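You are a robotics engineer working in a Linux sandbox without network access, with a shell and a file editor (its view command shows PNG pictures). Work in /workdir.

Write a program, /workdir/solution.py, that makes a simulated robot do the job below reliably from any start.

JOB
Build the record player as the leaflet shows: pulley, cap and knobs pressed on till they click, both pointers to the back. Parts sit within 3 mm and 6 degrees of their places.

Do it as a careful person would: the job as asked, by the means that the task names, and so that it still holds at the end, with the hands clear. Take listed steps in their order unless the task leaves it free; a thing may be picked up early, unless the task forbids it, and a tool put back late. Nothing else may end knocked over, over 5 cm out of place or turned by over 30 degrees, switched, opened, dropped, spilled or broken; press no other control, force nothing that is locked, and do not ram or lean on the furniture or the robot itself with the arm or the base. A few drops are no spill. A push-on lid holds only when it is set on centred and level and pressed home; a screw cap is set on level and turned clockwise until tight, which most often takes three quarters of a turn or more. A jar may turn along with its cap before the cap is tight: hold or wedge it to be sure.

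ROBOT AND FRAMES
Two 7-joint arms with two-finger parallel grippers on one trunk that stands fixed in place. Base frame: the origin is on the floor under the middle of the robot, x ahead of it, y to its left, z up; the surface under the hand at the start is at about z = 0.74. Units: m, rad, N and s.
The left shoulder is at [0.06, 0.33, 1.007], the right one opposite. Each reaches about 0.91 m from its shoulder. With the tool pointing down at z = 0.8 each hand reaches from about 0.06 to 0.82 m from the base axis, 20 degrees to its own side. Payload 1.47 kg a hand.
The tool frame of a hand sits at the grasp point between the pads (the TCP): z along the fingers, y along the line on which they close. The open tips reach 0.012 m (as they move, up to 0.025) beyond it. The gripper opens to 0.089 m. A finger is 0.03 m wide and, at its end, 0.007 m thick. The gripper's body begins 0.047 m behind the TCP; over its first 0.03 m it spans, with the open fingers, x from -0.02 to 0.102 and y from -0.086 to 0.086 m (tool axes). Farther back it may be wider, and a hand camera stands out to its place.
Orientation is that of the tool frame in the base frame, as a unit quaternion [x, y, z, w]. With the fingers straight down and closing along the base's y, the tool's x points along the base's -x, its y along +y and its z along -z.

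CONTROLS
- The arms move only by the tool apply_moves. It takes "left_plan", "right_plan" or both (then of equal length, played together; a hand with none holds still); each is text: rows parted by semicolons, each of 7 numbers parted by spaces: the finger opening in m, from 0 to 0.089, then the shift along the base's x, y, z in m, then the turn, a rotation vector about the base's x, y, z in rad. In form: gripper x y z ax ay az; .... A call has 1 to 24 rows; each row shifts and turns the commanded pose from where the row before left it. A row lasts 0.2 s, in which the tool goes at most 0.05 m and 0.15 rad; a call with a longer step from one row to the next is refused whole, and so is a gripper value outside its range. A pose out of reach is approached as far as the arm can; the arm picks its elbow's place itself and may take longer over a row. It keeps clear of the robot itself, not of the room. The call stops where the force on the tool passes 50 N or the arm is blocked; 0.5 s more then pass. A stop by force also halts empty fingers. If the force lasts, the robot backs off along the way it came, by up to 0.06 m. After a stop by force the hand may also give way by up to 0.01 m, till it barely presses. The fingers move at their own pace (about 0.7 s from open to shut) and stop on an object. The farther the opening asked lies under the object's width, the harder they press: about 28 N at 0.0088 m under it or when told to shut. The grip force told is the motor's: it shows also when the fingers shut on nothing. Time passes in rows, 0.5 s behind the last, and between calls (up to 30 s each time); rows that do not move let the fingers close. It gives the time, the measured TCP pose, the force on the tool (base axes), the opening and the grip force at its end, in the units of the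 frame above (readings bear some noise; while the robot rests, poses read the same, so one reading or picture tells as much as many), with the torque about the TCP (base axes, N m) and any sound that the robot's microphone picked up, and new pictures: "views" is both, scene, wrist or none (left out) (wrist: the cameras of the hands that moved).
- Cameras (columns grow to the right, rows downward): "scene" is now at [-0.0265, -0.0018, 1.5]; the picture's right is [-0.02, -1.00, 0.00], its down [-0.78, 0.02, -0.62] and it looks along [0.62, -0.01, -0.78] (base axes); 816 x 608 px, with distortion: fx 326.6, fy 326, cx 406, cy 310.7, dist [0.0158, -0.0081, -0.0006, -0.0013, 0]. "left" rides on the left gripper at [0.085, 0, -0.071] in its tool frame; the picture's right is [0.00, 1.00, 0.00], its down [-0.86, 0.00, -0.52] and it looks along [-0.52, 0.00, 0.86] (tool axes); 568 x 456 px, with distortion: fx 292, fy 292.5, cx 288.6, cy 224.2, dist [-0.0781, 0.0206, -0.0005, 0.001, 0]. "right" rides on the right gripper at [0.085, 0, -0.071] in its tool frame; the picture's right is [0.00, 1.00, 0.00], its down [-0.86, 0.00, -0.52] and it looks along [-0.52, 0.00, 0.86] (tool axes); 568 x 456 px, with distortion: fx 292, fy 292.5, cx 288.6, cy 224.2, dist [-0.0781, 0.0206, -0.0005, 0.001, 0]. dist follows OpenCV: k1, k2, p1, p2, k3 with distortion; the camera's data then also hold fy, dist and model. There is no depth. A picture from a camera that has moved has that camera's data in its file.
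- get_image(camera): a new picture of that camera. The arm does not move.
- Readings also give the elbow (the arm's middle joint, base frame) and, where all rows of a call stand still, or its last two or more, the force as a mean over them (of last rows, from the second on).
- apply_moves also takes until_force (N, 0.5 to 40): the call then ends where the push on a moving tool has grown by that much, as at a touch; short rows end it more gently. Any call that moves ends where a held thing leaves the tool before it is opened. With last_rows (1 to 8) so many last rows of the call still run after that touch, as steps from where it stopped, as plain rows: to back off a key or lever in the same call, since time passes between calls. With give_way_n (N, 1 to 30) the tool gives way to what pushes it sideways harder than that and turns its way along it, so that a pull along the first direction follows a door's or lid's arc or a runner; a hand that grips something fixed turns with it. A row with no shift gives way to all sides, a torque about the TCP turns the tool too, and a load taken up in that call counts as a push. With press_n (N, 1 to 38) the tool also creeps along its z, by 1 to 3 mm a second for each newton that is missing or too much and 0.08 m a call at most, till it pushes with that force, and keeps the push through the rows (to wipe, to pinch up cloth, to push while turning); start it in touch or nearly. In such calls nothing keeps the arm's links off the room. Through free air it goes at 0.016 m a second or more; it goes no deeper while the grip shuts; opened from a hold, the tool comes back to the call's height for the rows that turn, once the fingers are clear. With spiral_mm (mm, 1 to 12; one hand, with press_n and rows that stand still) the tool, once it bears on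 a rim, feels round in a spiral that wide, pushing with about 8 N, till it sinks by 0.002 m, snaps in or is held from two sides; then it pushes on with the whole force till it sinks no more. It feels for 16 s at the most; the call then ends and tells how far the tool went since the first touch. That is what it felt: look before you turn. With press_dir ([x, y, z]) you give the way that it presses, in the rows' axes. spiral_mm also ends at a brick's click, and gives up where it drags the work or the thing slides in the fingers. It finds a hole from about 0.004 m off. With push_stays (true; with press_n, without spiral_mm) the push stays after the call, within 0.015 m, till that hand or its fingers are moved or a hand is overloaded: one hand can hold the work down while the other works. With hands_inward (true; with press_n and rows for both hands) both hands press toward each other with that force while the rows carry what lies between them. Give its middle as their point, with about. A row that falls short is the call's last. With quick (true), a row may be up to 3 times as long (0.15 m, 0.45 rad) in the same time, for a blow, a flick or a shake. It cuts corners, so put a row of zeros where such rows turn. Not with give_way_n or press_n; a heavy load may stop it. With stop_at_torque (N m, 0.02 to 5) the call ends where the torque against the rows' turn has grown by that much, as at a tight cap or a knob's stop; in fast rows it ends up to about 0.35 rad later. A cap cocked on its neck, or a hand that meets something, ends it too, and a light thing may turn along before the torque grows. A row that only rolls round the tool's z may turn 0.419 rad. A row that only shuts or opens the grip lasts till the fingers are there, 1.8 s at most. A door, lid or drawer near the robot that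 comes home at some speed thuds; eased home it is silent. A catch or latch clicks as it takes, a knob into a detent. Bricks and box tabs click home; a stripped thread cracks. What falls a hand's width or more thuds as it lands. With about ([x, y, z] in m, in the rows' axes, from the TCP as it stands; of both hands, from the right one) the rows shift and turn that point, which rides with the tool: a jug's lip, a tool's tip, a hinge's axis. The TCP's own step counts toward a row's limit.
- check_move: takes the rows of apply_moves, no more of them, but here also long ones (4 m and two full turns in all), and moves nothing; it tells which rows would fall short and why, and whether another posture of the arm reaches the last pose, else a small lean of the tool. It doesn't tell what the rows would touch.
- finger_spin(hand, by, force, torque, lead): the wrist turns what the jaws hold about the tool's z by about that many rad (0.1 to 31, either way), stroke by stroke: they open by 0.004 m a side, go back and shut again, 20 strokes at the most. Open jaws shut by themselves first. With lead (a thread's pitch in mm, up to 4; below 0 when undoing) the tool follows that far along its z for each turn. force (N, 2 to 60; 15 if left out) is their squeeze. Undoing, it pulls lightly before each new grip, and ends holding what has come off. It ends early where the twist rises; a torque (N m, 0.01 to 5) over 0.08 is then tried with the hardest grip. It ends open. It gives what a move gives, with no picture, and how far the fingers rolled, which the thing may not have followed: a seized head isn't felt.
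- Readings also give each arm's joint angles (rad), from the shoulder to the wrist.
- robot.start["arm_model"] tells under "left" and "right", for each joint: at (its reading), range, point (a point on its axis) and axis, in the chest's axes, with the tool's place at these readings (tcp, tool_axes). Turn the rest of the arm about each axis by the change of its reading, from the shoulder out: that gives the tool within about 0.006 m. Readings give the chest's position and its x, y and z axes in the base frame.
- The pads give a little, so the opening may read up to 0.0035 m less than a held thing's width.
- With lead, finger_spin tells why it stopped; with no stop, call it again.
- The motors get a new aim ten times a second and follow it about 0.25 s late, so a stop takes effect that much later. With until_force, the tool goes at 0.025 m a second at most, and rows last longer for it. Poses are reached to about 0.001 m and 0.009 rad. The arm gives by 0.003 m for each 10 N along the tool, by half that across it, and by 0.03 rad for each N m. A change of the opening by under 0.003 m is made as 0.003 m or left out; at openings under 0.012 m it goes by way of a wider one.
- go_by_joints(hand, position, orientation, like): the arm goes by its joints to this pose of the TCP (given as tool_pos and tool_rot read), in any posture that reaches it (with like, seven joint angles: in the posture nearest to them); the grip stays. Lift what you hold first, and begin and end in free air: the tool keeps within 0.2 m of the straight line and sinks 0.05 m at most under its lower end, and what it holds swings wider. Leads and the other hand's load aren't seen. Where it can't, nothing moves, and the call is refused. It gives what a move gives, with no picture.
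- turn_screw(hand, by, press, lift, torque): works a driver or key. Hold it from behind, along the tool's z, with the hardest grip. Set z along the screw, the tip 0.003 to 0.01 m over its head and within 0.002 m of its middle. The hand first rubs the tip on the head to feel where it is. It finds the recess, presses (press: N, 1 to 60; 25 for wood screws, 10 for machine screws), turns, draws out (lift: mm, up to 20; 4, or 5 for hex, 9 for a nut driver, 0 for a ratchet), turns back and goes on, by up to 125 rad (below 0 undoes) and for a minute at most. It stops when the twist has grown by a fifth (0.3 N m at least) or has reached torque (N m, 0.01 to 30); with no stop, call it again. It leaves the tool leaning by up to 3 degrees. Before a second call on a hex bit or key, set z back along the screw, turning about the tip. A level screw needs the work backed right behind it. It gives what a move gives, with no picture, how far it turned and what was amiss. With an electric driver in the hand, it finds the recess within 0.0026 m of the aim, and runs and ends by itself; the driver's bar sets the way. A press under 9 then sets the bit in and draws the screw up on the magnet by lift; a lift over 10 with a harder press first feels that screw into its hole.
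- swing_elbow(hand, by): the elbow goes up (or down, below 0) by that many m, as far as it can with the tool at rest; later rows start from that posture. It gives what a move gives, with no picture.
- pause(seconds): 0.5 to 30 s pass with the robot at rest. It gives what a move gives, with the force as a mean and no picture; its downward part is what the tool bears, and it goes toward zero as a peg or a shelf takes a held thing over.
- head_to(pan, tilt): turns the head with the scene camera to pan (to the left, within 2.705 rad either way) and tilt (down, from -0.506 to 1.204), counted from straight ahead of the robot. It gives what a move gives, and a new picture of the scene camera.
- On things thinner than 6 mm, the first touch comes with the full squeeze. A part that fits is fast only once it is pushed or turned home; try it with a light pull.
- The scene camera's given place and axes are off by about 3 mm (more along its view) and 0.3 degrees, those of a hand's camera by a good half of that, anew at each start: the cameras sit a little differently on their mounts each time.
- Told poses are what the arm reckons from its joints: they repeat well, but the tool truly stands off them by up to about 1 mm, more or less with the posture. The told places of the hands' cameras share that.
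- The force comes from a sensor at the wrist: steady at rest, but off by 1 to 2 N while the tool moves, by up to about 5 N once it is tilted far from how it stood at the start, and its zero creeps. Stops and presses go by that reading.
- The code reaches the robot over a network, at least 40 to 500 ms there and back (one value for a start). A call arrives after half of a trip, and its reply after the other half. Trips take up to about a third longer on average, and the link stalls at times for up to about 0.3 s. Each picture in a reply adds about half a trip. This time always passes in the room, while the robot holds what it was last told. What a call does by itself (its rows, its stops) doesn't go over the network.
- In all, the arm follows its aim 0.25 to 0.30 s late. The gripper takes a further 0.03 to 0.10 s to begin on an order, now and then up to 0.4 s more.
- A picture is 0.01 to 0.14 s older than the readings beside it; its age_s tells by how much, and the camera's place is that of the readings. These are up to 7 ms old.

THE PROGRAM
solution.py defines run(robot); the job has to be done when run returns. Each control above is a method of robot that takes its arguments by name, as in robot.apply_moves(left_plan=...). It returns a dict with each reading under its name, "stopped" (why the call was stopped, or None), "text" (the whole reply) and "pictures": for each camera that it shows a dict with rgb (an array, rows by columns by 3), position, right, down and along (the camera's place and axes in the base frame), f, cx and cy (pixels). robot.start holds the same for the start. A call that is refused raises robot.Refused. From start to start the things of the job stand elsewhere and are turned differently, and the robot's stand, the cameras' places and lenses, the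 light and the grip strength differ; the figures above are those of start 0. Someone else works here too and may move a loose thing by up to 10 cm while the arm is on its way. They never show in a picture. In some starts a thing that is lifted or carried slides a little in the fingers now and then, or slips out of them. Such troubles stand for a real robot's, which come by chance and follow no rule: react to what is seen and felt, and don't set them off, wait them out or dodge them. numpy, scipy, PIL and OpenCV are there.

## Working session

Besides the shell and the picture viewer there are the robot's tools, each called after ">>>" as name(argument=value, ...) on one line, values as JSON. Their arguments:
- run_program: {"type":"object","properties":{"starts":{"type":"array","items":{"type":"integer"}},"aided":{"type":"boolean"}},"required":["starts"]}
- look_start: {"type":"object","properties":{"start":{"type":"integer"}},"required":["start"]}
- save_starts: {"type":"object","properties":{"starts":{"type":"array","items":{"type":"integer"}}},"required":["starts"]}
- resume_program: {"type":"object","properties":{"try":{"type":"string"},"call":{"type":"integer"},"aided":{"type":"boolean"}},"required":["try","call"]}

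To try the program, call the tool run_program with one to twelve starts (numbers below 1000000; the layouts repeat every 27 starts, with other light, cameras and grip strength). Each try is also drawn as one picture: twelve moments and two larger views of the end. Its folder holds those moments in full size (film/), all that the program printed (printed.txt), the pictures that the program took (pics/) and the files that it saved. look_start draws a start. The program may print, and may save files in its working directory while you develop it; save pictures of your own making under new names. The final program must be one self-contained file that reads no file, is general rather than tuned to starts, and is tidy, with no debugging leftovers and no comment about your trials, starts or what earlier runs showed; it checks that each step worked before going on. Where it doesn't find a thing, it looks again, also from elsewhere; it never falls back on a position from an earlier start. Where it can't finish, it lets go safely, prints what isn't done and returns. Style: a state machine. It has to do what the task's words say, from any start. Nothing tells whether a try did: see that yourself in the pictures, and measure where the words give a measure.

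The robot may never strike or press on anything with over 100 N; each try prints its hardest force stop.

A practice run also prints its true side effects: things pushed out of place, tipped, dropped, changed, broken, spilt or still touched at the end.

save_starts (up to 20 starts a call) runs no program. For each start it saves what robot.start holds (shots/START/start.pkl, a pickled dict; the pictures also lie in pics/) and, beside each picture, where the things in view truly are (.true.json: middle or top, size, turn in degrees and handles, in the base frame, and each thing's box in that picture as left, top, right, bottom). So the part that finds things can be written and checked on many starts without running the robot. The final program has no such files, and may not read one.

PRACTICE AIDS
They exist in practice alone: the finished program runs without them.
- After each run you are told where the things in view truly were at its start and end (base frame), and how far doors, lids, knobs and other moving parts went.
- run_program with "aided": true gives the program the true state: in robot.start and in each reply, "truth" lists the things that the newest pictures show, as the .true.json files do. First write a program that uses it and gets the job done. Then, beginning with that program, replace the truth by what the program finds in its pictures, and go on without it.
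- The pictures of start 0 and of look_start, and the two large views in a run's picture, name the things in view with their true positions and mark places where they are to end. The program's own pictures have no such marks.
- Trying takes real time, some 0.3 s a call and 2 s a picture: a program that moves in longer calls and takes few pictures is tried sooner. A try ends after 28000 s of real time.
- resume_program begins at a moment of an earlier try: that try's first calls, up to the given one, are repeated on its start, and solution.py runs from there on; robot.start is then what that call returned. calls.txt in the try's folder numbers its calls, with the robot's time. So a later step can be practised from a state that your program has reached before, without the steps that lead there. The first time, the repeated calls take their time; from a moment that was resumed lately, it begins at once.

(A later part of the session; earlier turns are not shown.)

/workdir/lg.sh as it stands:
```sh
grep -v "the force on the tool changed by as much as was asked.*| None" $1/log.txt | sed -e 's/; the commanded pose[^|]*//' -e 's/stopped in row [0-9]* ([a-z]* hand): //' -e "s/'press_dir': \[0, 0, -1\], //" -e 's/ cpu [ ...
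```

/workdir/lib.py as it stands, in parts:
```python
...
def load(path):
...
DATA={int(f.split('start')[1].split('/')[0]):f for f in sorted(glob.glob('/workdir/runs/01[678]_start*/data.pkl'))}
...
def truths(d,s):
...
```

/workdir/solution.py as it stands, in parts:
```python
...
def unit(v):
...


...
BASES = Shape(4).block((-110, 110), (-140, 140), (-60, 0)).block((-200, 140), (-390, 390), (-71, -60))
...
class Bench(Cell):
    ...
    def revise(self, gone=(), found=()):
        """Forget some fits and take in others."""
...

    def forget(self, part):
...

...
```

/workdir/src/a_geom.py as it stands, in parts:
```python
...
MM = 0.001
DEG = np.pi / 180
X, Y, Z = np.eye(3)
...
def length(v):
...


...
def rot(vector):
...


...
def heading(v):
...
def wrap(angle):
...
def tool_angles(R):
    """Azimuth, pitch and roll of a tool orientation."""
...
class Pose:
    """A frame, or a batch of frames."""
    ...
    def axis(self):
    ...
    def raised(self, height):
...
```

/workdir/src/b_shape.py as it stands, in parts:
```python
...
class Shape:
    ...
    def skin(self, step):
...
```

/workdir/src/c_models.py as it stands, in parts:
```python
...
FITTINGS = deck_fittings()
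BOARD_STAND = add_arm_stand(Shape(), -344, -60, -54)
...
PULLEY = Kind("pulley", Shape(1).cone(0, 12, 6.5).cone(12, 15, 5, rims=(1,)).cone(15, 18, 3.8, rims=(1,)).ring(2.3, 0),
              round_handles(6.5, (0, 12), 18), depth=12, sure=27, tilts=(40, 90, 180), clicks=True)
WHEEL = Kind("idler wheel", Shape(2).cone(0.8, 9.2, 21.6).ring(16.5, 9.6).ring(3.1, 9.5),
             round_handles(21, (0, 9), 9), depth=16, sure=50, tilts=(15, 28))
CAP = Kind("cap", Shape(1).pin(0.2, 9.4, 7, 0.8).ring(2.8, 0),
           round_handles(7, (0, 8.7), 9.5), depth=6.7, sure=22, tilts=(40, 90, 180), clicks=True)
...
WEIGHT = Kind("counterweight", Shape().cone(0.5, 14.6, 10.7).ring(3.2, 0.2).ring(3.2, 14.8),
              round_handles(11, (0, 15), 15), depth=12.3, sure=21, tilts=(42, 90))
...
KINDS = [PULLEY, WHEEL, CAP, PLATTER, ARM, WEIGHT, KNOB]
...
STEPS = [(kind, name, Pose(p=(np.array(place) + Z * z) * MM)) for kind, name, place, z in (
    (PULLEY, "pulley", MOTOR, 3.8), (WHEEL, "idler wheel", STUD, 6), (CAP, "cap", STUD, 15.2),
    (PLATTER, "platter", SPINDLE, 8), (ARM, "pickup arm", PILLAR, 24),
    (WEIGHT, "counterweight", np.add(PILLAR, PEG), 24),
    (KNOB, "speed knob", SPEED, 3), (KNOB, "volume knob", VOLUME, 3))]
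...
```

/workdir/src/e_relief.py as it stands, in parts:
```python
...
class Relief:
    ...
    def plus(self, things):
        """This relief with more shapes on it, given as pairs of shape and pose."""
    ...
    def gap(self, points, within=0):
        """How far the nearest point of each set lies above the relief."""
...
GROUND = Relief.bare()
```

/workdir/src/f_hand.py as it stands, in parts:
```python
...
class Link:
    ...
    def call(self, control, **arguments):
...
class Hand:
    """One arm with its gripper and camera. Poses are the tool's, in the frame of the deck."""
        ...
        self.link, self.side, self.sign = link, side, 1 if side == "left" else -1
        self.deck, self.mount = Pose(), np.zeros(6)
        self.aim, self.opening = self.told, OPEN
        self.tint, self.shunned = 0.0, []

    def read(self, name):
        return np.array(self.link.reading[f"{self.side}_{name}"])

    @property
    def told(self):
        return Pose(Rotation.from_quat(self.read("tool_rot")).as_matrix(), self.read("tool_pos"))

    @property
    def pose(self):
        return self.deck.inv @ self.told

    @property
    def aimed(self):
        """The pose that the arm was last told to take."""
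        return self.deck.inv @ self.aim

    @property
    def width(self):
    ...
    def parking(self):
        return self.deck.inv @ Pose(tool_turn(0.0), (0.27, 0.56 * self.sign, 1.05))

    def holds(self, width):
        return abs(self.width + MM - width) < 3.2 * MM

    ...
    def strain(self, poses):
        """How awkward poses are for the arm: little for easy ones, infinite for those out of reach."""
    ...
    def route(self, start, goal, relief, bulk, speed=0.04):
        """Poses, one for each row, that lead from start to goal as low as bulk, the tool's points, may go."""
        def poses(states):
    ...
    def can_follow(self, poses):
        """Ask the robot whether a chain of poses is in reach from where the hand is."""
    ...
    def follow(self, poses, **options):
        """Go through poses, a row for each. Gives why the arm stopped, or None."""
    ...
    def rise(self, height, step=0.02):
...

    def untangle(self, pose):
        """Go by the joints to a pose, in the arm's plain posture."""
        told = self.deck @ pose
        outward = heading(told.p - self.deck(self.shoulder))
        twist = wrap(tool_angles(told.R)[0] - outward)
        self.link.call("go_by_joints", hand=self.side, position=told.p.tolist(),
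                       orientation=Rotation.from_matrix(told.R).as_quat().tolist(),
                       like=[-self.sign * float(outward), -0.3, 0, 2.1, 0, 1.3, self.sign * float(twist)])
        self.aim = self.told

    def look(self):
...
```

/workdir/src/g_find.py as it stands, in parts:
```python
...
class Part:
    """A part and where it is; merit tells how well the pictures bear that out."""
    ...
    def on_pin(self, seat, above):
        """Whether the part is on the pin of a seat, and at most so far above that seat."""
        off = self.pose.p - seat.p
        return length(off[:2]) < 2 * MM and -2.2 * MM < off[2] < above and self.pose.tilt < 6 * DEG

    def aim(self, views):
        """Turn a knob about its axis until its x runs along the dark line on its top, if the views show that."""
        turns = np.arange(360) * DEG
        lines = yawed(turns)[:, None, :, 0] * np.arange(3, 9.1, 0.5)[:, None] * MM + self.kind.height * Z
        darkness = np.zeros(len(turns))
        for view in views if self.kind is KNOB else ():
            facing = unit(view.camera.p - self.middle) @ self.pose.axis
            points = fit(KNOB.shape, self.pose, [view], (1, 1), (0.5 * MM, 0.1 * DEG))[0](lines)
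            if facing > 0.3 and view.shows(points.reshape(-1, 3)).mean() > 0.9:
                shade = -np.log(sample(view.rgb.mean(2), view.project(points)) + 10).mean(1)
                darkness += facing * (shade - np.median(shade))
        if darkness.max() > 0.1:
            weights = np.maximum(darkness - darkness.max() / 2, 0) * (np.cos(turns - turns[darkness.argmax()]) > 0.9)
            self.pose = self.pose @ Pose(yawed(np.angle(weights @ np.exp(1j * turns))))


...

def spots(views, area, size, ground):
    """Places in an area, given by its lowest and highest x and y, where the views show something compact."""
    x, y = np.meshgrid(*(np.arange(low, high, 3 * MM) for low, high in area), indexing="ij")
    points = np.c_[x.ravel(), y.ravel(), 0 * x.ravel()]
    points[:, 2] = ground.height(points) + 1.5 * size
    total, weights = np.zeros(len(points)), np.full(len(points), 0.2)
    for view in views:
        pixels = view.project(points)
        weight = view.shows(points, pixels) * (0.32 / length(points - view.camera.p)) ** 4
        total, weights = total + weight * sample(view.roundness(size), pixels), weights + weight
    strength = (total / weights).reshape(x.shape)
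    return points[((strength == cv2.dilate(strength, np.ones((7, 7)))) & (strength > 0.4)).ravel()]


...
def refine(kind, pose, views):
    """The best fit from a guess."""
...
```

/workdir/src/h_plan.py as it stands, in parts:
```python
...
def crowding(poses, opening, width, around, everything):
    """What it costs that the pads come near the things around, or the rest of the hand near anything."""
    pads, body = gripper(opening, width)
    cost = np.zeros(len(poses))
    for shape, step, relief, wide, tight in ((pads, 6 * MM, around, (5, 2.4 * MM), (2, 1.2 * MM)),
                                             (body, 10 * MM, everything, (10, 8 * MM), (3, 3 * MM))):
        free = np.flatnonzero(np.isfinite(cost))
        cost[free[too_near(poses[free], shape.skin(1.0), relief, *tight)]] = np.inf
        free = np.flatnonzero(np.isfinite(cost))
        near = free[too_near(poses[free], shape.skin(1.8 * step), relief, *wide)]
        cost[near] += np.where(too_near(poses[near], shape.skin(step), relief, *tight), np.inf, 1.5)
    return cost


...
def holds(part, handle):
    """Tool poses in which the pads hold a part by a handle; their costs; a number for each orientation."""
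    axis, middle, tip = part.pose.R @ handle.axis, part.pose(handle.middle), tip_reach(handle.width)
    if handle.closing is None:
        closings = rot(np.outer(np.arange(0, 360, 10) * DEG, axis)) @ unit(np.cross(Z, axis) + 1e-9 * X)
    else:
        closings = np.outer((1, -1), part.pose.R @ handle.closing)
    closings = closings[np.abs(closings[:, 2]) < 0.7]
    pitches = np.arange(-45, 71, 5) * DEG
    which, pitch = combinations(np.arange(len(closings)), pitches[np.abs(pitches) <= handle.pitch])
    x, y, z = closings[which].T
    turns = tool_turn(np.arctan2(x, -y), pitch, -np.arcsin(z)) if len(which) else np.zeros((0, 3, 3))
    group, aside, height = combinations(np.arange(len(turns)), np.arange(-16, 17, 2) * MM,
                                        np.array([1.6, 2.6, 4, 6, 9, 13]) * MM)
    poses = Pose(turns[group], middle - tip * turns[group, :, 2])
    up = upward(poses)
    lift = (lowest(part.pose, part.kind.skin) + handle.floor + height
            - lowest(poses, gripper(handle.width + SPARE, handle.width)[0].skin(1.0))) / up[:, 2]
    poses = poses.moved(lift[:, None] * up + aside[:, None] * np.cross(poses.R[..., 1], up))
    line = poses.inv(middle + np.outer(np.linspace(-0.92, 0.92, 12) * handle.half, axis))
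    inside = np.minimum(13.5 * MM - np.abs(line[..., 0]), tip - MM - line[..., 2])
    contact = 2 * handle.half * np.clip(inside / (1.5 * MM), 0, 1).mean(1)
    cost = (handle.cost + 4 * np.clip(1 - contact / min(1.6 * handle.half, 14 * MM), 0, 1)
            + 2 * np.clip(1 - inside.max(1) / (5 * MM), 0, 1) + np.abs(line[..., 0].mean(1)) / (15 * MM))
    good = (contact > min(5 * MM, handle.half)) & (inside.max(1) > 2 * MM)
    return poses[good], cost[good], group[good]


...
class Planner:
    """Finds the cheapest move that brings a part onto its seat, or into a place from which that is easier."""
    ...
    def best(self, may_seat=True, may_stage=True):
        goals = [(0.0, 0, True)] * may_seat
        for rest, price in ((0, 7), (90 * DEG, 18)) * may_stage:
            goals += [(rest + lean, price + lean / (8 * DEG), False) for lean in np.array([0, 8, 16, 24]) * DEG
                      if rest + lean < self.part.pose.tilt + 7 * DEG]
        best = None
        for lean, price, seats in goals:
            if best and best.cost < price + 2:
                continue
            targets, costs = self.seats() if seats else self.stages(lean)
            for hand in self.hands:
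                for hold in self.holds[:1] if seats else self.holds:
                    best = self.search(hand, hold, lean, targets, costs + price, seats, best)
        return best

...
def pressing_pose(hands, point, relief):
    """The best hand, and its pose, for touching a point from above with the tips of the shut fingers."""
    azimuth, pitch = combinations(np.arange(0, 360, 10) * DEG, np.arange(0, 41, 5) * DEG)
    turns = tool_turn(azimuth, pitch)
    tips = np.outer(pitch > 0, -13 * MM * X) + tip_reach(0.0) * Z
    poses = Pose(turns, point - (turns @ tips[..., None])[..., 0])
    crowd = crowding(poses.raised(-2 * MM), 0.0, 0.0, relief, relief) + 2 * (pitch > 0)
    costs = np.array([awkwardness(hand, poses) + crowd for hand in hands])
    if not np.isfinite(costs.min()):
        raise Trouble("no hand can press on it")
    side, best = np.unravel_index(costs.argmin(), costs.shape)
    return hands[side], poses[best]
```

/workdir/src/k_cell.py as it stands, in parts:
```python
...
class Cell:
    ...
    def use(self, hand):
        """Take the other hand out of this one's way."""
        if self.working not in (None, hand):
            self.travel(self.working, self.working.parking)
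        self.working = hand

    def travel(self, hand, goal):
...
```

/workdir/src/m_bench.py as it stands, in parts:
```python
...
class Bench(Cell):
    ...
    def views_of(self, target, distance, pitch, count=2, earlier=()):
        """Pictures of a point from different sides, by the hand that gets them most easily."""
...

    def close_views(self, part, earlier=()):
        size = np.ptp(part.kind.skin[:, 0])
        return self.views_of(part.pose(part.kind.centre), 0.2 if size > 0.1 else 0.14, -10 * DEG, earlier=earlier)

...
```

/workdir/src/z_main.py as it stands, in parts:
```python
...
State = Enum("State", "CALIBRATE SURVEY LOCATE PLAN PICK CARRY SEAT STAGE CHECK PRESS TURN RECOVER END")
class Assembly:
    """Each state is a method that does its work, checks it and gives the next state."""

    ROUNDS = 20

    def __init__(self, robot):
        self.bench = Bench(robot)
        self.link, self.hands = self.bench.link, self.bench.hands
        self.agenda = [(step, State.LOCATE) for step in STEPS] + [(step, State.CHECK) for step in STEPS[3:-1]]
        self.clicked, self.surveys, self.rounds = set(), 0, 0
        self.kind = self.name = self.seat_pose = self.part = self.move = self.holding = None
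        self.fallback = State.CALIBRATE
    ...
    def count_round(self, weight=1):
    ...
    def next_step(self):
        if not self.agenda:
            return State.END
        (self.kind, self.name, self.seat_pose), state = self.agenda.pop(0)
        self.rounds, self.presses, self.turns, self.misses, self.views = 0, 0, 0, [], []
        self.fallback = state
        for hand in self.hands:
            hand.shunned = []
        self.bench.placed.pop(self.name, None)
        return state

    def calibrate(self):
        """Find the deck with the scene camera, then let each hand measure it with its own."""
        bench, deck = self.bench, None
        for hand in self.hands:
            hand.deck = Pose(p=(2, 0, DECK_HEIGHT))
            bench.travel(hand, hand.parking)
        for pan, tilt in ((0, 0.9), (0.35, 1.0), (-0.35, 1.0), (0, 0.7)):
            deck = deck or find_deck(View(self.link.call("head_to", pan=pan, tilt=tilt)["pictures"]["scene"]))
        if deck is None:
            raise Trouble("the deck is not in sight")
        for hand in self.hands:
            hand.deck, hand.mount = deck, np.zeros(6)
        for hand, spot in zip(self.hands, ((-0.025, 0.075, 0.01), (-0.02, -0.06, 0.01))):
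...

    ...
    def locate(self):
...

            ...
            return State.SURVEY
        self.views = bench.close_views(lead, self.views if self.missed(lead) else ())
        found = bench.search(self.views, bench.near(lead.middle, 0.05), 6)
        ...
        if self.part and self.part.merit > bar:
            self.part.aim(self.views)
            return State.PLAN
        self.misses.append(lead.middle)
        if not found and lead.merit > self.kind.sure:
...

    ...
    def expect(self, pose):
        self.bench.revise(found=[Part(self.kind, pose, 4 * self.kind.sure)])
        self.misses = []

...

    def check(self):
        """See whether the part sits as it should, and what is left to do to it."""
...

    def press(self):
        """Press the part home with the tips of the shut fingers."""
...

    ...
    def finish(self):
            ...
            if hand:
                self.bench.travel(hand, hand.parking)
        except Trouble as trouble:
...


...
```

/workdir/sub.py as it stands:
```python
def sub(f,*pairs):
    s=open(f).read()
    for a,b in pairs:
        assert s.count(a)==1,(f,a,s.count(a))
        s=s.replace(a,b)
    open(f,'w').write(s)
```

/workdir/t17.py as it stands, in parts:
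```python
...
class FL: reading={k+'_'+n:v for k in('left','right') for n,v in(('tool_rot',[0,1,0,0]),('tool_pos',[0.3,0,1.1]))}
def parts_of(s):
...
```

```bash
cd /workdir; cut -c1-170 runs/021_start11/joints.txt | head -50
```

```text
#1 calibrate left (-1729.8,559.3,239.0) (0.0,-0.2,-0.1) q [-0.23, -0.65, -0.44, 2.31, -0.26, 1.44, -0.55] elbow [-0.0809, 0.32, 1.2689]
#2 calibrate right (-1730.0,-559.9,238.4) (0.0,0.1,0.1) q [0.08, -0.77, -0.64, 2.3, -0.43, 1.51, -0.38] elbow [-0.1111, -0.3752, 1.246]
#5 calibrate left (-69.5,74.2,143.9) (0.3,19.7,0.3) q [0.16, 0.26, 0.08, 1.87, -0.17, 0.69, 0.36] elbow [0.182, 0.3048, 1.2772]
#8 calibrate left (-24.7,64.6,89.3) (90.1,-10.0,0.1) q [0.21, 0.7, -0.07, 1.25, 0.24, 1.18, 1.64] elbow [0.285, 0.2871, 1.1971]
#11 calibrate left (-38.2,126.3,67.9) (-62.1,26.9,-0.0) q [-0.48, 0.58, 0.6, 1.74, 0.15, 0.69, -1.19] elbow [0.248, 0.395, 1.228]
#12 calibrate left (-39.8,132.3,65.3) (-74.9,30.1,-0.2) q [-0.56, 0.67, 0.67, 1.64, 0.16, 0.83, -1.44] elbow [0.258, 0.4159, 1.212]
#15 calibrate left (-16.0,79.4,89.9) (-149.7,-9.9,-0.2) q [-0.18, 0.72, 0.59, 1.35, -0.57, 1.1, -2.1] elbow [0.287, 0.3412, 1.1991]
#17 calibrate left (-457.5,433.8,237.7) (0.1,-0.1,-0.1) q [-0.96, -0.58, 0.09, 2.33, 0.05, 1.4, -0.88] elbow [-0.003, 0.2319, 1.281]
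#19 calibrate right (-58.8,-81.5,144.2) (29.8,19.9,0.1) q [0.63, 0.61, -0.11, 1.34, 0.07, 0.85, 0.0] elbow [0.234, -0.2098, 1.2159]
#22 calibrate right (-37.1,-55.5,89.2) (165.2,-30.0,0.3) q [0.59, 0.84, 0.13, 1.13, -0.65, 0.94, -1.89] elbow [0.2668, -0.1841, 1.164]
#23 calibrate right (-37.6,-55.2,89.1) (165.1,-30.1,0.2) q [0.59, 0.84, 0.13, 1.14, -0.65, 0.94, -1.89] elbow [0.2659, -0.184, 1.1641]
#26 calibrate right (-36.0,-121.0,97.4) (74.7,30.1,-0.1) q [0.21, 0.69, 0.26, 1.39, 0.36, 0.78, -1.14] elbow [0.279, -0.2701, 1.2001]
#29 calibrate right (-76.8,-45.7,65.4) (-14.9,30.1,-0.2) q [1.16, 0.87, -0.67, 1.36, 0.07, 0.74, 0.98] elbow [0.1888, -0.113, 1.1649]
#32 survey right (15.9,-249.6,104.3) (-0.1,19.9,-0.1) q [0.64, 0.7, -0.45, 1.37, 0.24, 0.79, 0.19] elbow [0.2549, -0.2129, 1.199]
#35 survey right (-4.6,-410.7,93.1) (-0.2,20.0,-0.1) q [0.44, 0.53, -0.43, 1.68, 0.29, 0.64, -0.11] elbow [0.2401, -0.2701, 1.236]
#38 survey right (-187.7,-388.1,93.6) (-30.0,20.0,0.1) q [1.03, -0.03, -0.83, 2.34, -0.45, 0.6, 1.06] elbow [0.1071, -0.3269, 1.3011]
#41 survey right (-168.3,-217.8,104.1) (-30.0,19.9,0.1) q [1.17, 0.27, -0.67, 2.0, -0.19, 0.76, 1.18] elbow [0.136, -0.2352, 1.279]
#44 survey right (-228.7,-58.3,104.1) (-30.0,19.9,0.1) q [1.3, 0.45, -0.53, 1.72, -0.14, 0.95, 1.42] elbow [0.1309, -0.176, 1.2512]
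#46 survey right (-457.8,-685.1,238.4) (0.0,0.2,-0.1) q [0.75, -1.28, -0.8, 2.23, -0.83, 1.93, 0.1] elbow [-0.1121, -0.5422, 1.126]
#48 survey left (16.4,248.8,104.0) (0.1,20.2,0.4) q [-0.43, 0.59, 0.45, 1.56, -0.34, 0.71, 0.13] elbow [0.253, 0.3929, 1.2249]
#51 survey left (-3.7,410.6,92.6) (0.1,20.1,-0.2) q [-0.71, 0.66, 0.5, 1.5, -0.26, 0.72, -0.18] elbow [0.24, 0.4511, 1.2109]
#54 survey left (-192.6,420.2,93.2) (-15.2,20.0,0.1) q [-1.28, 0.14, 0.81, 2.21, 0.25, 0.6, -0.95] elbow [0.118, 0.3921, 1.292]
#57 survey left (-168.2,261.1,104.3) (-30.0,20.0,0.1) q [-1.1, 0.02, 0.93, 2.27, 0.36, 0.61, -0.97] elbow [0.114, 0.3441, 1.2988]
#60 survey left (-221.3,110.4,104.0) (-45.1,19.8,0.0) q [-0.93, -0.27, 1.05, 2.41, 0.72, 0.71, -1.17] elbow [0.0643, 0.26, 1.296]
#63 locate left (-235.4,-159.9,0.7) (-45.2,-9.9,-0.0) q [-1.78, -0.84, 2.25, 1.57, 0.63, 1.23, -0.46] elbow [0.1491, 0.1021, 1.1771]
#66 locate left (-239.6,-183.7,0.6) (29.9,-9.8,0.1) q [-1.71, -0.88, 2.13, 1.63, 0.94, 1.24, 0.67] elbow [0.1368, 0.0941, 1.1709]
#70 pick left (-239.6,-183.9,0.7) (29.8,-9.9,0.1) q [-1.71, -0.88, 2.13, 1.63, 0.94, 1.24, 0.67] elbow [0.1368, 0.0941, 1.1709]
#71 pick left (-224.0,-187.2,-7.4) (-106.5,5.0,-0.3) q [-1.9, -0.7, 2.49, 1.71, 0.62, 0.92, -1.55] elbow [0.161, 0.1322, 1.205]
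#73 pick left (-224.7,-187.1,-17.6) (-106.9,5.4,-0.2) q [-1.91, -0.71, 2.5, 1.72, 0.64, 0.89, -1.57] elbow [0.1629, 0.1299, 1.2019]
#74 pick left (-223.9,-187.6,-41.9) (-106.9,5.3,-0.1) q [-1.92, -0.75, 2.52, 1.72, 0.68, 0.86, -1.6] elbow [0.1679, 0.1229, 1.1909]
#75 pick left (-224.1,-187.6,-42.1) (-106.9,5.3,-0.1) q [-1.92, -0.75, 2.52, 1.72, 0.68, 0.85, -1.6] elbow [0.1679, 0.1229, 1.1909]
#76 carry left (-224.5,-186.9,-6.8) (-106.9,5.3,-0.1) q [-1.89, -0.7, 2.48, 1.72, 0.64, 0.92, -1.57] elbow [0.16, 0.1322, 1.206]
#77 carry left (-128.1,-7.8,51.2) (14.9,55.2,-0.1) q [-1.63, -0.92, 2.18, 1.84, 2.52, -0.28, -1.35] elbow [0.1181, 0.0809, 1.159]
#78 carry left (-97.3,47.8,36.1) (53.6,70.8,0.0) q [-2.15, -1.44, 2.32, 0.85, 2.7, -1.17, -1.22] elbow [0.2537, 0.1041, 1.008]
#80 stage left (-97.2,47.5,29.6) (53.7,70.8,0.1) q [-2.15, -1.46, 2.33, 0.84, 2.7, -1.17, -1.22] elbow [0.255, 0.105, 1.0042]
#81 stage left (-97.3,47.5,29.5) (53.6,70.8,0.1) q [-2.15, -1.46, 2.33, 0.84, 2.7, -1.17, -1.22] elbow [0.255, 0.105, 1.0042]
#82 stage left (-98.4,47.6,64.6) (53.6,70.8,0.1) q [-2.13, -1.37, 2.32, 0.91, 2.68, -1.16, -1.25] elbow [0.249, 0.1011, 1.029]
#99 locate left (-457.4,433.6,238.0) (0.2,0.1,-0.0) q [1.07, -0.84, -1.11, 1.96, 2.41, -1.62, -3.06] elbow [0.004, 0.53, 1.2201]
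#101 locate right (-129.9,34.5,55.7) (30.1,20.0,-0.0) q [0.85, 0.76, -0.13, 1.36, 0.01, 0.69, 0.23] elbow [0.223, -0.154, 1.183]
#104 locate right (-101.5,4.8,46.7) (75.1,30.3,-0.1) q [0.33, 0.79, 0.39, 1.44, 0.15, 0.55, -0.87] elbow [0.2827, -0.233, 1.178]
#106 locate right (-459.1,-685.5,239.2) (-0.1,0.0,-0.0) q [-0.46, -0.6, -0.28, 2.32, -0.16, 1.41, -0.66] elbow [-0.058, -0.2881, 1.2771]
#131 locate left (-457.6,433.9,238.8) (0.3,0.2,-0.0) q [1.07, -0.84, -1.11, 1.96, 2.41, -1.62, -3.05] elbow [0.003, 0.53, 1.2202]
#133 locate right (-157.3,41.8,175.2) (15.1,29.8,-0.1) q [0.31, 0.66, 0.76, 1.39, -0.93, 0.96, 1.05] elbow [0.2478, -0.2319, 1.216]
#136 locate right (-105.3,-10.7,174.3) (74.9,30.0,0.1) q [-0.16, 0.96, 1.23, 1.33, -0.71, 0.94, -0.36] elbow [0.3151, -0.3203, 1.1599]
#139 locate right (-192.8,60.6,155.6) (-180.0,-30.3,0.0) q [0.28, 0.88, 1.13, 1.31, -1.32, 1.33, -1.67] elbow [0.2792, -0.219, 1.1751]
#141 recover right (-193.5,61.3,190.2) (-179.9,-30.1,0.1) q [0.3, 0.85, 1.14, 1.25, -1.28, 1.38, -1.72] elbow [0.271, -0.2151, 1.183]
#142 recover right (-427.5,-600.8,233.3) (19.7,-3.2,0.1) q [-2.25, 1.18, 2.38, 2.3, -0.72, 1.88, -0.01] elbow [-0.0742, -0.5529, 1.1529]
#143 recover right (-457.1,-684.1,238.1) (-0.3,0.1,0.2) q [-2.42, 1.25, 2.34, 2.24, -0.8, 1.9, 0.08] elbow [-0.1161, -0.534, 1.1351]
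```

```bash
cd /workdir; python3 - <<'E'
from sub import sub
sub('src/z_main.py',("ROUNDS = 20","ROUNDS = 60"))
sub('src/f_hand.py',
('''    def holds(self, width):''','''    @property
    def tangled(self):
        """Whether shoulder or wrist have flipped over, which brings the joints near their ends."""
        joints = self.read("joint angles")
        return max(abs(joints[2]), abs(joints[4])) > 1.7 or joints[5] < 0.1

    def holds(self, width):'''),
('''    def untangle(self, pose):
        """Go by the joints to a pose, in the arm's plain posture."""
        told = self.deck @ pose
        outward = heading(told.p - self.deck(self.shoulder))
        twist = wrap(tool_angles(told.R)[0] - outward)
        self.link.call("go_by_joints", hand=self.side, position=told.p.tolist(),
                       orientation=Rotation.from_matrix(told.R).as_quat().tolist(),
                       like=[-self.sign * float(outward), -0.3, 0, 2.1, 0, 1.3, self.sign * float(twist)])
        self.aim = self.told
''','''    def untangle(self):
        """Go by the joints to the parking place, in the arm's plain posture."""
        told = self.deck @ self.parking
        self.link.call("go_by_joints", hand=self.side, position=told.p.tolist(),
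                       orientation=Rotation.from_matrix(told.R).as_quat().tolist(),
                       like=[-0.83, -0.4, 0, 2.1, 0, 1.4, -0.83])
        self.aim = self.told
'''),
("(0.27, 0.56 * self.sign, 1.05)","(0.29, 0.58 * self.sign, 1.1)"))
sub('src/k_cell.py',
('''        """Take the other hand out of this one's way."""
        if self.working not in (None, hand):
            self.travel(self.working, self.working.parking)
        self.working = hand
''','''        """Take the other hand out of this one's way, and get this one's arm into good posture."""
        if self.working not in (None, hand):
            self.park(self.working)
        self.working = hand
        if hand.tangled:
            self.park(hand)

    def park(self, hand):
        """Take an empty hand away from the table."""
        if not hand.can_follow(self.route(hand, hand.pose, hand.parking)):
            hand.rise(max(0.2 - hand.pose.p[2], 0))
        if hand.follow(self.route(hand, hand.pose, hand.parking)) or hand.tangled:
            hand.untangle()
'''))
sub('src/h_plan.py',
('''    cost = np.zeros(len(poses))
    for shape''','''    cost = np.where(everything.gap(poses(-0.247 * Z[None]), 40) < 0.105, np.inf, 0)
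    for shape'''),
("np.outer(np.arange(0, 360, 10) * DEG, axis)","np.outer(np.arange(0, 360, 10 if abs(axis[2]) > 0.5 else 5) * DEG, axis)"),
("(90 * DEG, 18)","(90 * DEG, 40)"),
("np.array([0, 8, 16, 24]) * DEG","np.array([0, 8, 16, 24, 28]) * DEG"),
("crowding(poses.raised(-2 * MM), 0.0, 0.0, relief, relief)","crowding(poses, 0.0, 0.0, relief, relief)"))
sub('src/g_find.py',
("and -2.2 * MM < off[2] < above and","and -5 * MM < off[2] < above and"),
('''    def aim(self, views):''','''    def turn_up(self, top):
        """A counterweight looks the same from both ends: take the end that faces this way for its top."""
        if self.kind is WEIGHT and self.pose.axis @ top < 0:
            self.pose = self.pose @ Pose(rot(np.pi * X), 2 * self.kind.middle)

    def aim(self, views):'''))
sub('src/m_bench.py',
('''    def close_views(self, part, earlier=()):
        size = np.ptp(part.kind.skin[:, 0])
        return self.views_of(part.pose(part.kind.centre), 0.2 if size > 0.1 else 0.14, -10 * DEG, earlier=earlier)''',
'''    def close_views(self, part, pitch, earlier=()):
        size = np.ptp(part.kind.skin[:, 0])
        return self.views_of(part.pose(part.kind.centre), 0.2 if size > 0.1 else 0.14, pitch, earlier=earlier)'''))
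E
python3 - <<'E'
import sys; sys.path.insert(0,'/workdir')
import os; os.chdir('/workdir')
from lib import *
for s in DATA:
    d=pickle.load(open(DATA[s],'rb'))
    for kind,c,t in truths(d,s):
        if kind is WEIGHT and t['tilt']>5: print(s,s%27,c,t)
E
```

```text
14 14 [-0.211 -0.079 -0.058] {'name': 'counterweight', 'centre': [0.216, 0.146, 0.753], 'size': [0.022, 0.021, 0.015], 'yaw': -36.0, 'tilt': 45, 'foot_top_z': [0.738, 0.768]}
130 22 [ 0.043 -0.411 -0.061] {'name': 'counterweight', 'centre': [0.72, -0.286, 0.75], 'size': [0.022, 0.021, 0.015], 'yaw': -175.0, 'tilt': 90, 'foot_top_z': [0.736, 0.765]}
131 23 [ 0.07  -0.404 -0.061] {'name': 'counterweight', 'centre': [0.547, -0.429, 0.75], 'size': [0.022, 0.021, 0.015], 'yaw': 3.0, 'tilt': 90, 'foot_top_z': [0.737, 0.764]}
132 24 [-0.22  -0.005 -0.061] {'name': 'counterweight', 'centre': [0.357, 0.12, 0.75], 'size': [0.022, 0.021, 0.015], 'yaw': -94.0, 'tilt': 90, 'foot_top_z': [0.736, 0.765]}
```

```bash
cd /workdir; bash lg.sh runs/020_start129 170 | grep -E "CHECK|SEAT |PRESS|TURN|snap" | cut -c1-170; bash lg.sh runs/020_start132 170 | grep -E "CHECK" | head -14
```

```text
#87 t145 PLAN pulley -> PICK left SEAT w13 take (-9.0,0.0,-0.0) put (-79.0,90.0,-0.0) at (5.0,93.0,3.8) lean 0 cost 9.6 grasp (-9.0,0.0,-3.8)
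#95 t155 CARRY pulley -> SEAT width 12.9 true-off (0.9,0.2,-0.7) tilt 0 yaw 101.0
#98 t162 SEAT pulley -> CHECK end (0.3,-0.0,1.5)
#101 t166 CHECK pulley -> PRESS at (5.9,92.6,7.1) tilt 2.1 yaw 0.0 merit 77 share 0.66 true-off (-0.5,0.6,-1.9) tilt 0 yaw 101.0
      #111 {'press_n': 25, 'press_dir': [0, 0, -1]} | None | snap
#107 t173 PRESS pulley -> CHECK 
#112 t181 CHECK pulley -> LOCATE at (5.0,93.0,3.8) tilt 0.0 yaw 0.0 merit 0 share 0.00 true-off (0.1,0.3,1.4) tilt 0 yaw 101.0
#118 t187 PLAN idler wheel -> PICK left SEAT w42 take (0.3,30.0,-0.0) put (-19.7,0.4,-0.0) at (-24.0,84.7,6.0) lean 0 cost 5.4 grasp (1.2,-0.0,-2.2)
#126 t199 CARRY idler wheel -> SEAT width 43.7 true-off (0.5,0.4,0.4) tilt 1 yaw -40.0
#129 t204 SEAT idler wheel -> CHECK end (0.6,0.0,-0.3)
#132 t208 CHECK idler wheel -> LOCATE at (-23.8,85.1,6.5) tilt 0.6 yaw -0.0 merit 196 share 0.89 true-off (-0.0,0.1,-1.3) tilt 0 yaw -40.0
#145 t224 PLAN cap -> PICK left SEAT w14 take (-56.0,15.0,-0.0) put (-16.0,15.0,-0.0) at (-24.0,84.7,15.2) lean 0 cost 10.5 grasp (-11.8,0.0,-2.2)
#154 t241 CARRY cap -> SEAT width 13.7 true-off (0.8,0.7,0.6) tilt 1 yaw -144.0
      #159 {'press_n': 10, 'spiral_mm': 4} | it sank and bears again, or is held from two sides| snap
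#157 t246 SEAT cap -> CHECK end (-0.1,0.3,-0.3)
#162 t256 CHECK cap -> LOCATE at (-24.0,84.7,15.2) tilt 0.0 yaw 0.0 merit 0 share 0.00 true-off (1.1,0.6,16.2) tilt 1 yaw -144.0
#168 t262 PLAN platter -> PICK left SEAT w38 take (3.3,5.0,-0.0) put (-26.7,5.0,-0.0) at (5.0,35.0,8.0) lean 0 cost 2.1 grasp (-0.7,0.0,8.0)
#176 t275 CARRY platter -> SEAT width 38.0 true-off (0.7,0.4,-0.0) tilt 0 yaw -4.0
#179 t280 SEAT platter -> CHECK end (0.3,0.0,0.3)
#182 t284 CHECK platter -> LOCATE at (5.2,35.2,7.9) tilt 0.2 yaw 0.0 merit 793 share 0.76 true-off (-0.0,0.1,0.4) tilt 0 yaw -4.0
#376 t522 PLAN pickup arm -> PICK right SEAT w22 take (-6.4,10.0,-0.2) put (-0.0,7.5,-0.0) at (66.0,-100.0,24.0) lean 0 cost 4.8 grasp (0.7,0.0,-4.2)
#384 t535 CARRY pickup arm -> SEAT width 22.0 true-off (0.2,0.7,0.1) tilt 0 yaw -90.0
#387 t539 SEAT pickup arm -> CHECK end (-0.0,-0.1,1.6)
#392 t547 CHECK pickup arm -> LOCATE at (66.0,-100.3,24.2) tilt 0.4 yaw -0.5 merit 276 share 0.68 true-off (0.1,1.0,-0.0) tilt 0 yaw -90.0
#405 t563 PLAN counterweight -> PICK right SEAT w22 take (91.6,25.0,-0.0) put (21.6,25.0,-0.0) at (95.0,-100.0,33.0) lean 0 cost 5.3 grasp (-10.0,-0.0,-2.3)
#413 t574 CARRY counterweight -> SEAT width 22.0 true-off (0.1,0.2,1.0) tilt 1 yaw -101.0
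#416 t579 SEAT counterweight -> CHECK end (0.5,0.2,-0.0)
#419 t584 CHECK counterweight -> LOCATE at (95.2,-99.8,32.3) tilt 1.1 yaw 0.0 merit 58 share 0.68 true-off (0.1,0.8,1.8) tilt 0 yaw -101.0
#432 t603 PLAN speed knob -> PICK left SEAT w22 take (88.7,0.0,-0.0) put (11.4,0.0,-0.0) at (-86.0,116.0,3.0) lean 0 cost 2.5 grasp (0.0,-0.0,-6.4)
#441 t618 CARRY speed knob -> SEAT width 21.7 true-off (0.2,-0.4,0.4) tilt 1 yaw -90.0
#444 t624 SEAT speed knob -> CHECK end (0.1,0.0,2.2)
#449 t631 CHECK speed knob -> PRESS at (-86.0,116.2,4.9) tilt 0.4 yaw -0.5 merit 86 share 0.68 true-off (0.1,-0.1,-0.7) tilt 0 yaw -89.0
      #459 {'press_n': 25, 'press_dir': [0, 0, -1]} | None | snap
#455 t636 PRESS speed knob -> CHECK 
#460 t645 CHECK speed knob -> LOCATE at (-85.8,116.0,3.3) tilt 0.5 yaw 0.7 merit 91 share 0.71 true-off (-0.1,0.2,-0.2) tilt 0 yaw -89.0
#472 t656 PLAN volume knob -> PICK left SEAT w22 take (-22.1,-5.0,-0.0) put (82.8,-5.0,-0.0) at (-86.0,-52.0,3.0) lean 0 cost 2.4 grasp (9.5,0.0,-5.9)
#480 t664 CARRY volume knob -> SEAT width 21.7 true-off (0.3,-0.0,0.5) tilt 0 yaw -89.0
      #485 {'press_n': 10, 'spiral_mm': 4} | it sank and bears again, or is held from two sides| snap
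#483 t670 SEAT volume knob -> CHECK end (-0.5,-0.7,-0.8)
#488 t683 CHECK volume knob -> CHECK at (-86.1,-52.0,3.3) tilt 0.2 yaw 0.6 merit 93 share 0.71 true-off (0.3,0.2,-0.1) tilt 0 yaw -89.0
#494 t691 CHECK platter -> CHECK at (5.3,35.1,7.9) tilt 0.1 yaw -0.0 merit 779 share 0.75 true-off (-0.1,0.1,0.4) tilt 0 yaw -4.0
#500 t699 CHECK pickup arm -> CHECK at (65.8,-99.9,23.3) tilt 0.8 yaw -0.0 merit 166 share 0.55 true-off (0.2,-0.2,0.2) tilt 0 yaw -90.0
#507 t710 CHECK counterweight -> CHECK at (95.4,-99.8,32.4) tilt 0.9 yaw 0.0 merit 56 share 0.67 true-off (0.1,0.7,1.8) tilt 0 yaw -101.0
#514 t725 CHECK speed knob -> END at (-85.8,116.0,3.2) tilt 0.3 yaw -0.5 merit 81 share 0.66 true-off (-0.1,0.2,-0.1) tilt 0 yaw -89.0
#108 t208 SEAT pulley -> CHECK end (-0.2,-0.2,0.9)
#111 t214 CHECK pulley -> PRESS at (5.3,93.0,6.2) tilt 0.3 yaw 0.0 merit 56 share 0.55 true-off (-0.4,-0.2,-1.0) tilt 0 yaw -36.0
#117 t221 PRESS pulley -> CHECK 
#122 t232 CHECK pulley -> LOCATE at (5.0,93.0,3.8) tilt 0.0 yaw 0.0 merit 0 share 0.00 true-off (-0.0,-0.2,1.4) tilt 0 yaw -36.0
#139 t261 SEAT idler wheel -> CHECK end (0.1,-0.1,-0.6)
#142 t267 CHECK idler wheel -> LOCATE at (-23.5,85.1,6.1) tilt 0.4 yaw -0.0 merit 174 share 0.82 true-off (-0.6,-0.2,-0.9) tilt 0 yaw -123.0
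#166 t303 SEAT cap -> CHECK end (-1.1,-0.1,-0.6)
#171 t312 CHECK cap -> LOCATE at (-24.0,84.7,15.2) tilt 0.0 yaw 0.0 merit 0 share 0.00 true-off (-0.3,-0.0,15.5) tilt 1 yaw -10.0
#189 t344 SEAT platter -> CHECK end (-2.3,-0.1,1.9)
#194 t359 CHECK platter -> LOCATE at (4.5,35.2,8.0) tilt 0.2 yaw 0.0 merit 750 share 0.71 true-off (0.3,-0.4,0.4) tilt 0 yaw -96.0
#218 t401 SEAT pickup arm -> CHECK end (0.4,0.6,1.5)
#223 t410 CHECK pickup arm -> LOCATE at (66.0,-99.7,23.8) tilt 0.2 yaw 0.7 merit 264 share 0.66 true-off (-0.4,-0.2,0.0) tilt 0 yaw -89.0
#288 t511 SEAT counterweight -> CHECK end (1.0,-0.2,-0.6)
#293 t528 CHECK counterweight -> LOCATE at (94.1,-100.1,32.8) tilt 0.7 yaw -0.0 merit 64 share 0.72 true-off (0.3,-0.2,0.8) tilt 180 yaw -119.0
```

```bash
cd /workdir; python3 - <<'E'
from sub import sub
s=open('src/z_main.py').read()
a=s.index('    def check(self):'); b=s.index('    def press(self):')
s=s[:a]+'''    def inspect(self, fast):
        """Whether the part is seen on its pin, at a first look or at a second one from other sides."""
        kind, seat, self.views = self.kind, self.seat_pose, []
        for pitch in (0, 20):
            self.views += self.bench.close_views(Part(kind, seat), pitch * DEG, self.views)
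            lifts = [0] if fast else np.arange(0, kind.depth + 3 * MM, 3 * MM)
            fits = [refine(kind, seat.raised(lift), self.views) for lift in lifts]
            self.part = max(fits, key=lambda part: part.merit)
            self.part.aim(self.views)
            if self.part.merit > 0.7 * kind.sure and self.part.on_pin(seat, (5.5 if kind.clicks else 2.7) * MM):
                return True
        return False

    def check(self):
        """See whether the part sits as it should, and what is left to do to it."""
        bench, kind, seat = self.bench, self.kind, self.seat_pose
        self.fallback, fast = State.CHECK, self.name in self.clicked
        self.count_round()
        self.part = Part(kind, seat, kind.sure)
        bench.revise(found=[self.part])
        sits = (fast and not kind.aimed) or self.inspect(fast) or fast
        bench.forget(Part(kind, seat))
        straight = not kind.aimed or abs(self.part.pose.yaw) < (2.5 + 0.7 * self.turns) * DEG
        if not sits or not (straight or kind.clicks):
            print(f"{self.name}: it does not sit as it should")
            self.count_round(3)
            self.expect(self.part.pose)
            return State.LOCATE
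        if kind.clicks and not fast:
            return State.PRESS
        if not straight:
            return State.PLAN
        bench.placed[self.name] = Part(kind, seat)
        bench.revise()
        return self.next_step()

'''+s[b:]
open('src/z_main.py','w').write(s)
sub('src/z_main.py',
("bench.close_views(lead, self.views if","bench.close_views(lead, -10 * DEG, self.views if"),
("            self.part.aim(self.views)\n            return State.PLAN","            self.part.aim(self.views)\n            self.part.turn_up(3 * self.top + Z + off_board(self.part.middle))\n            return State.PLAN"),
("        self.fallback = state\n","        self.fallback, self.top = state, np.zeros(3)\n"),
("4 * self.kind.sure)])\n        self.misses = []","4 * self.kind.sure)])\n        self.misses, self.top = [], pose.axis"),
("                self.bench.travel(hand, hand.parking)","                self.bench.park(hand)"),
("            bench.travel(hand, hand.parking)","            bench.park(hand)"))
sub('src/g_find.py',
('''def spots(''','''def off_board(point):
    """The way in which a thing at this point topples off the board's edge."""
    inside = BASES.halves[1] - 20 * MM
    way = point - BASES.origins[1]
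    return unit((way - np.clip(way, -inside, inside)) * (1, 1, 0))


def spots('''))
E
cat src/*.py dev_log.py > solution.py; (OMP_NUM_THREADS=1 python3 t17.py 0 > v/p0.txt 2>&1 &  OMP_NUM_THREADS=1 python3 t17.py 1 > v/p1.txt 2>&1; wait); cat v/p0.txt v/p1.txt | cut -c1-260
```

```text
11 7s pul89 L>t16:0/74(20) L5/5(2) | idl0 R>t0:0/0(15) L0/0(4) | cap0 L0/0(6) | pla0 L15/15(4) | pic7 R40/33(10) | cou0 L35/35(8) | spe0 L0/0(1) | vol0 L0/0(3)
108 7s pul89 R>t8:0/82(19) L0/0(1) | idl19 L20/0(6) | cap0 L0/0(5) | pla0 L0/0(1) | pic6 R10/3(4) | cou0 R15/15(4) | spe0 L0/0(1) | vol0 R0/0(2)
110 8s pul90 L>t90:0/0(44) L>t8:0/82(17) L0/0(1) | idl0 NONE | cap0 R>t0:0/0(15) L0/0(5) | pla0 L10/10(3) | pic1 R20/22(4) | cou0 R30/30(6) | spe0 L0/0(1) | vol90 R>t8:-10/72(18) L0/0(1)
112 7s pul89 R>t8:0/82(18) L0/0(1) | idl0 L0/0(3) | cap0 R0/0(7) | pla0 L0/0(1) | pic2 R15/12(2) | cou0 R5/5(3) | spe0 L0/0(1) | vol0 L0/0(3)
114 11s pul89 R>t24:0/-66(19) L0/0(1) | idl0 L0/0(2) | cap0 L0/0(5) | pla0 L5/5(2) | pic2 L>t0:0/-3(14) L15/15(6) | cou0 R30/30(7) | spe0 L0/0(1) | vol0 L0/0(1)
116 8s pul90 R>t8:0/82(17) L0/0(1) | idl0 L0/0(4) | cap0 NONE | pla0 L0/0(1) | pic1 R-20/-22(6) | cou0 L10/10(4) | spe0 L0/0(3) | vol0 L0/0(1)
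118 9s pul89 L>t16:0/74(18) L0/0(1) | idl27 L30/3(8) | cap0 L15/15(12) | pla0 L0/0(2) | pic2 R-25/-22(9) | cou0 L20/20(4) | spe0 L5/5(4) | vol0 L0/0(1)
123 11s pul90 L>t24:0/-66(19) L0/0(1) | idl0 R0/0(6) | cap0 R0/0(8) | pla0 L0/0(1) | pic6 R10/3(4) | cou0 R5/5(3) | spe0 L-5/-5(2) | vol0 R5/5(2)
125 7s pul90 R>t8:0/82(17) L0/0(1) | idl0 L0/0(3) | cap0 L0/0(6) | pla0 L0/0(1) | pic1 R-15/-17(4) | cou0 L0/0(2) | spe0 L-5/-5(3) | vol0 L0/0(1)
127 8s pul90 R>t16:10/84(20) L0/0(1) | idl0 R>t0:0/0(16) L0/0(7) | cap0 R>t0:0/0(18) L0/0(6) | pla0 L0/0(1) | pic2 R35/33(5) | cou0 L35/35(7) | spe0 L-5/-5(1) | vol0 L0/0(2)
129 16s pul90 L>t90:0/0(44) L>t8:0/82(18) L0/0(1) | idl28 L30/1(6) | cap0 L15/15(11) | pla0 L5/5(2) | pic84 R>t90:0/0(49) R>t24:0/1r-19/46(22) R10/10(4) | cou0 R25/25(5) | spe0 L10/10(3) | vol0 L0/0(3)
131 11s pul89 R>t24:0/-66(18) R0/0(1) | idl0 R0/0(3) | cap0 R0/0(5) | pla0 L0/0(1) | pic2 R-15/-12(6) | cou89 R>t24:-5/61(17) R0/0(1) | spe0 R0/0(1) | vol90 R-5/85(10)
133 11s pul89 R>t24:5/-61(21) L0/0(1) | idl0 R>t0:0/0(18) L0/0(4) | cap0 L0/0(5) | pla0 L0/0(1) | pic2 R-15/-12(9) | cou0 R20/20(5) | spe0 L0/0(1) | vol0 L0/0(1)
14 6s pul89 L>t28:20/82(25) L0/0(1) | idl0 L0/0(2) | cap0 R15/15(10) | pla0 L0/0(1) | pic6 L10/3(3) | cou43 R-40/4(5) | spe0 R20/20(6) | vol0 R0/0(1)
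109 10s pul90 R>t16:10/84(20) L0/0(1) | idl0 R>t0:0/0(19) L0/0(4) | cap0 R>t0:0/0(15) L0/0(5) | pla0 L0/0(1) | pic3 L10/8(3) | cou0 L20/20(4) | spe0 L0/0(1) | vol34 R-20/11r-16/0(7)
111 9s pul89 R>t8:0/82(18) L0/0(1) | idl0 L0/0(3) | cap0 R15/15(11) | pla0 L5/5(2) | pic2 R20/17(3) | cou0 R25/25(5) | spe0 L0/0(2) | vol0 L0/0(1)
113 9s pul89 L>t16:5/79(19) L5/5(2) | idl0 R0/0(10) | cap0 L15/15(10) | pla0 L10/10(3) | pic1 R20/21(3) | cou0 R20/20(7) | spe0 L0/0(1) | vol0 L0/0(2)
115 10s pul89 L>t90:70/70(60) L>t8:0/82(17) L0/0(1) | idl0 L0/0(3) | cap0 L0/0(5) | pla0 L0/0(1) | pic2 R-5/-7(3) | cou0 R0/0(1) | spe0 R0/0(1) | vol0 R0/0(1)
117 10s pul89 L>t8:0/82(18) L0/0(1) | idl0 NONE | cap0 L15/15(10) | pla0 L5/5(2) | pic2 R20/17(6) | cou0 R25/25(5) | spe0 L5/5(1) | vol90 R>t16:60/-14(19) R0/0(1)
120 9s pul89 L>t8:0/82(19) L0/0(1) | idl0 L0/0(2) | cap89 NONE | pla0 L0/0(1) | pic2 L10/7(1) | cou0 L0/0(1) | spe0 L0/0(1) | vol0 L0/0(2)
124 11s pul90 R>t28:20/82(24) L0/0(1) | idl0 R0/0(6) | cap0 L0/0(5) | pla0 L0/0(1) | pic2 R5/2(2) | cou0 R5/5(3) | spe0 L0/0(2) | vol0 L0/0(1)
126 10s pul89 L>t24:0/-66(19) L0/0(1) | idl0 R0/0(3) | cap0 R0/0(5) | pla0 L0/0(1) | pic3 R0/-3(1) | cou0 R0/0(1) | spe0 R0/0(3) | vol0 R0/0(1)
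128 10s pul90 R>t8:0/82(19) L0/0(1) | idl24 L25/0(6) | cap0 R0/0(5) | pla0 L0/0(1) | pic1 R0/2(0) | cou0 R0/0(1) | spe0 L0/0(1) | vol0 L0/0(1)
130 13s pul89 R>t8:0/82(24) L0/0(1) | idl0 L0/0(2) | cap0 L0/0(5) | pla0 L10/10(3) | pic1 R20/22(11) | cou89 R>t24:-5/61(18) L30/30(6) | spe0 L0/0(1) | vol0 L>t0:0/0(11) L0/0(1)
132 12s pul90 R>t8:0/82(17) L0/0(1) | idl27 L30/2(7) | cap0 R15/15(10) | pla0 L0/0(1) | pic39 R5/6r39/0(8) | cou89 R>t28:35/-27(25) L5/5(3) | spe0 L0/0(2) | vol0 L0/0(2)
134 11s pul89 R>t8:0/82(17) L0/0(1) | idl0 L0/0(4) | cap0 R5/5(9) | pla0 L0/0(1) | pic6 R10/6(5) | cou0 R15/15(6) | spe0 L0/0(1) | vol89 R-5/85r-9/0(15)
```

```bash
cd /workdir; cat > t19.py <<'E'
from t17 import *
for s,kn in ((110,WHEEL),(117,WHEEL),(116,CAP),(120,CAP),(110,PULLEY),(115,PULLEY),(129,PULLEY)):
    P,cal=parts_of(s); H=[Hand(FL,k) for k in('left','right')]
    for h in H: h.deck=Pose(*cal[h.side][:2])
    part=[p for p in P if p.kind is kn][0]
    print(s,kn.name,'deck',H[0].deck.p,'at',part.middle*1e3,'axis',part.pose.axis,'near',[(q.kind.name,(q.middle*1e3).round()) for q in P if q is not part and length(q.middle-part.middle)<0.13])
    fixed=GROUND.plus([(FITTINGS,Pose()),(BOARD_STAND,Pose())])
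    around=fixed.plus([(p.kind.shape,p.pose) for p in P if p is not part and KINDS.index(p.kind)>=KINDS.index(kn)])
    pl=Planner(H,part,[st[2] for st in STEPS if st[0] is kn][0],GROUND,around)
    for handle,poses,cost,g in pl.holds:
        print('   holds',len(poses),[ (np.isfinite(h.strain(poses)).sum()) for h in H] if len(poses) else '', np.unique((tool_angles(poses.R)[1]/DEG).round()) if len(poses) else '')
E
OMP_NUM_THREADS=1 python3 t19.py
```

```text
110 idler wheel deck [0.6773 0.0763 0.8104] at [  95.2918 -222.269   -55.4   ] axis [-0.  0.  1.] near [('cap', array([ -16., -250.,  -55.]))]
   holds 387 [np.int64(0), np.int64(0)] [0.]
   holds 0  
117 idler wheel deck [0.6769 0.0253 0.8108] at [ 130.2109 -441.816   -66.4   ] axis [ 0. -0.  1.] near []
   holds 396 [np.int64(0), np.int64(0)] [0.]
   holds 0  
116 cap deck [0.6266 0.1746 0.8111] at [ 123.7515 -184.6828  -55.3   ] axis [-0. -0.  1.] near []
   holds 341 [np.int64(0), np.int64(0)] [-15. -10.  -5.   0.   5.  10.  15.]
   holds 0  
120 cap deck [0.5269 0.1251 0.8113] at [-205.1701   -7.8349  -64.    ] axis [-1.      0.0099  0.    ] near []
   holds 0  
   holds 0  
110 pulley deck [0.6773 0.0763 0.8104] at [-221.2031 -148.615   -64.5   ] axis [ 0.7758  0.6309 -0.    ] near []
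   holds 110 [np.int64(110), np.int64(49)] [-30. -15. -10.  -5.  -0.   5.  10.  15.  20.  25.  30.  65.]
   holds 2 [np.int64(1), np.int64(2)] [-10.  10.]
115 pulley deck [0.4276 0.1253 0.8109] at [-134.3808   -0.9369  -53.5   ] axis [-0.4757  0.8796  0.    ] near [('knob', array([-192.,   80.,  -51.])), ('knob', array([-187.,  -64.,  -51.]))]
   holds 0  
   holds 1 [np.int64(1), np.int64(0)] [70.]
129 pulley deck [0.6769 0.0249 0.8107] at [-216.1283   32.6107  -64.5   ] axis [ 0.9815  0.1915 -0.    ] near [('idler wheel', array([-202.,  -61.,  -57.]))]
   holds 128 [np.int64(128), np.int64(124)] [-30. -10.  -5.   0.   5.  10.  15.  20.  25.  30.  65.]
   holds 0  
```

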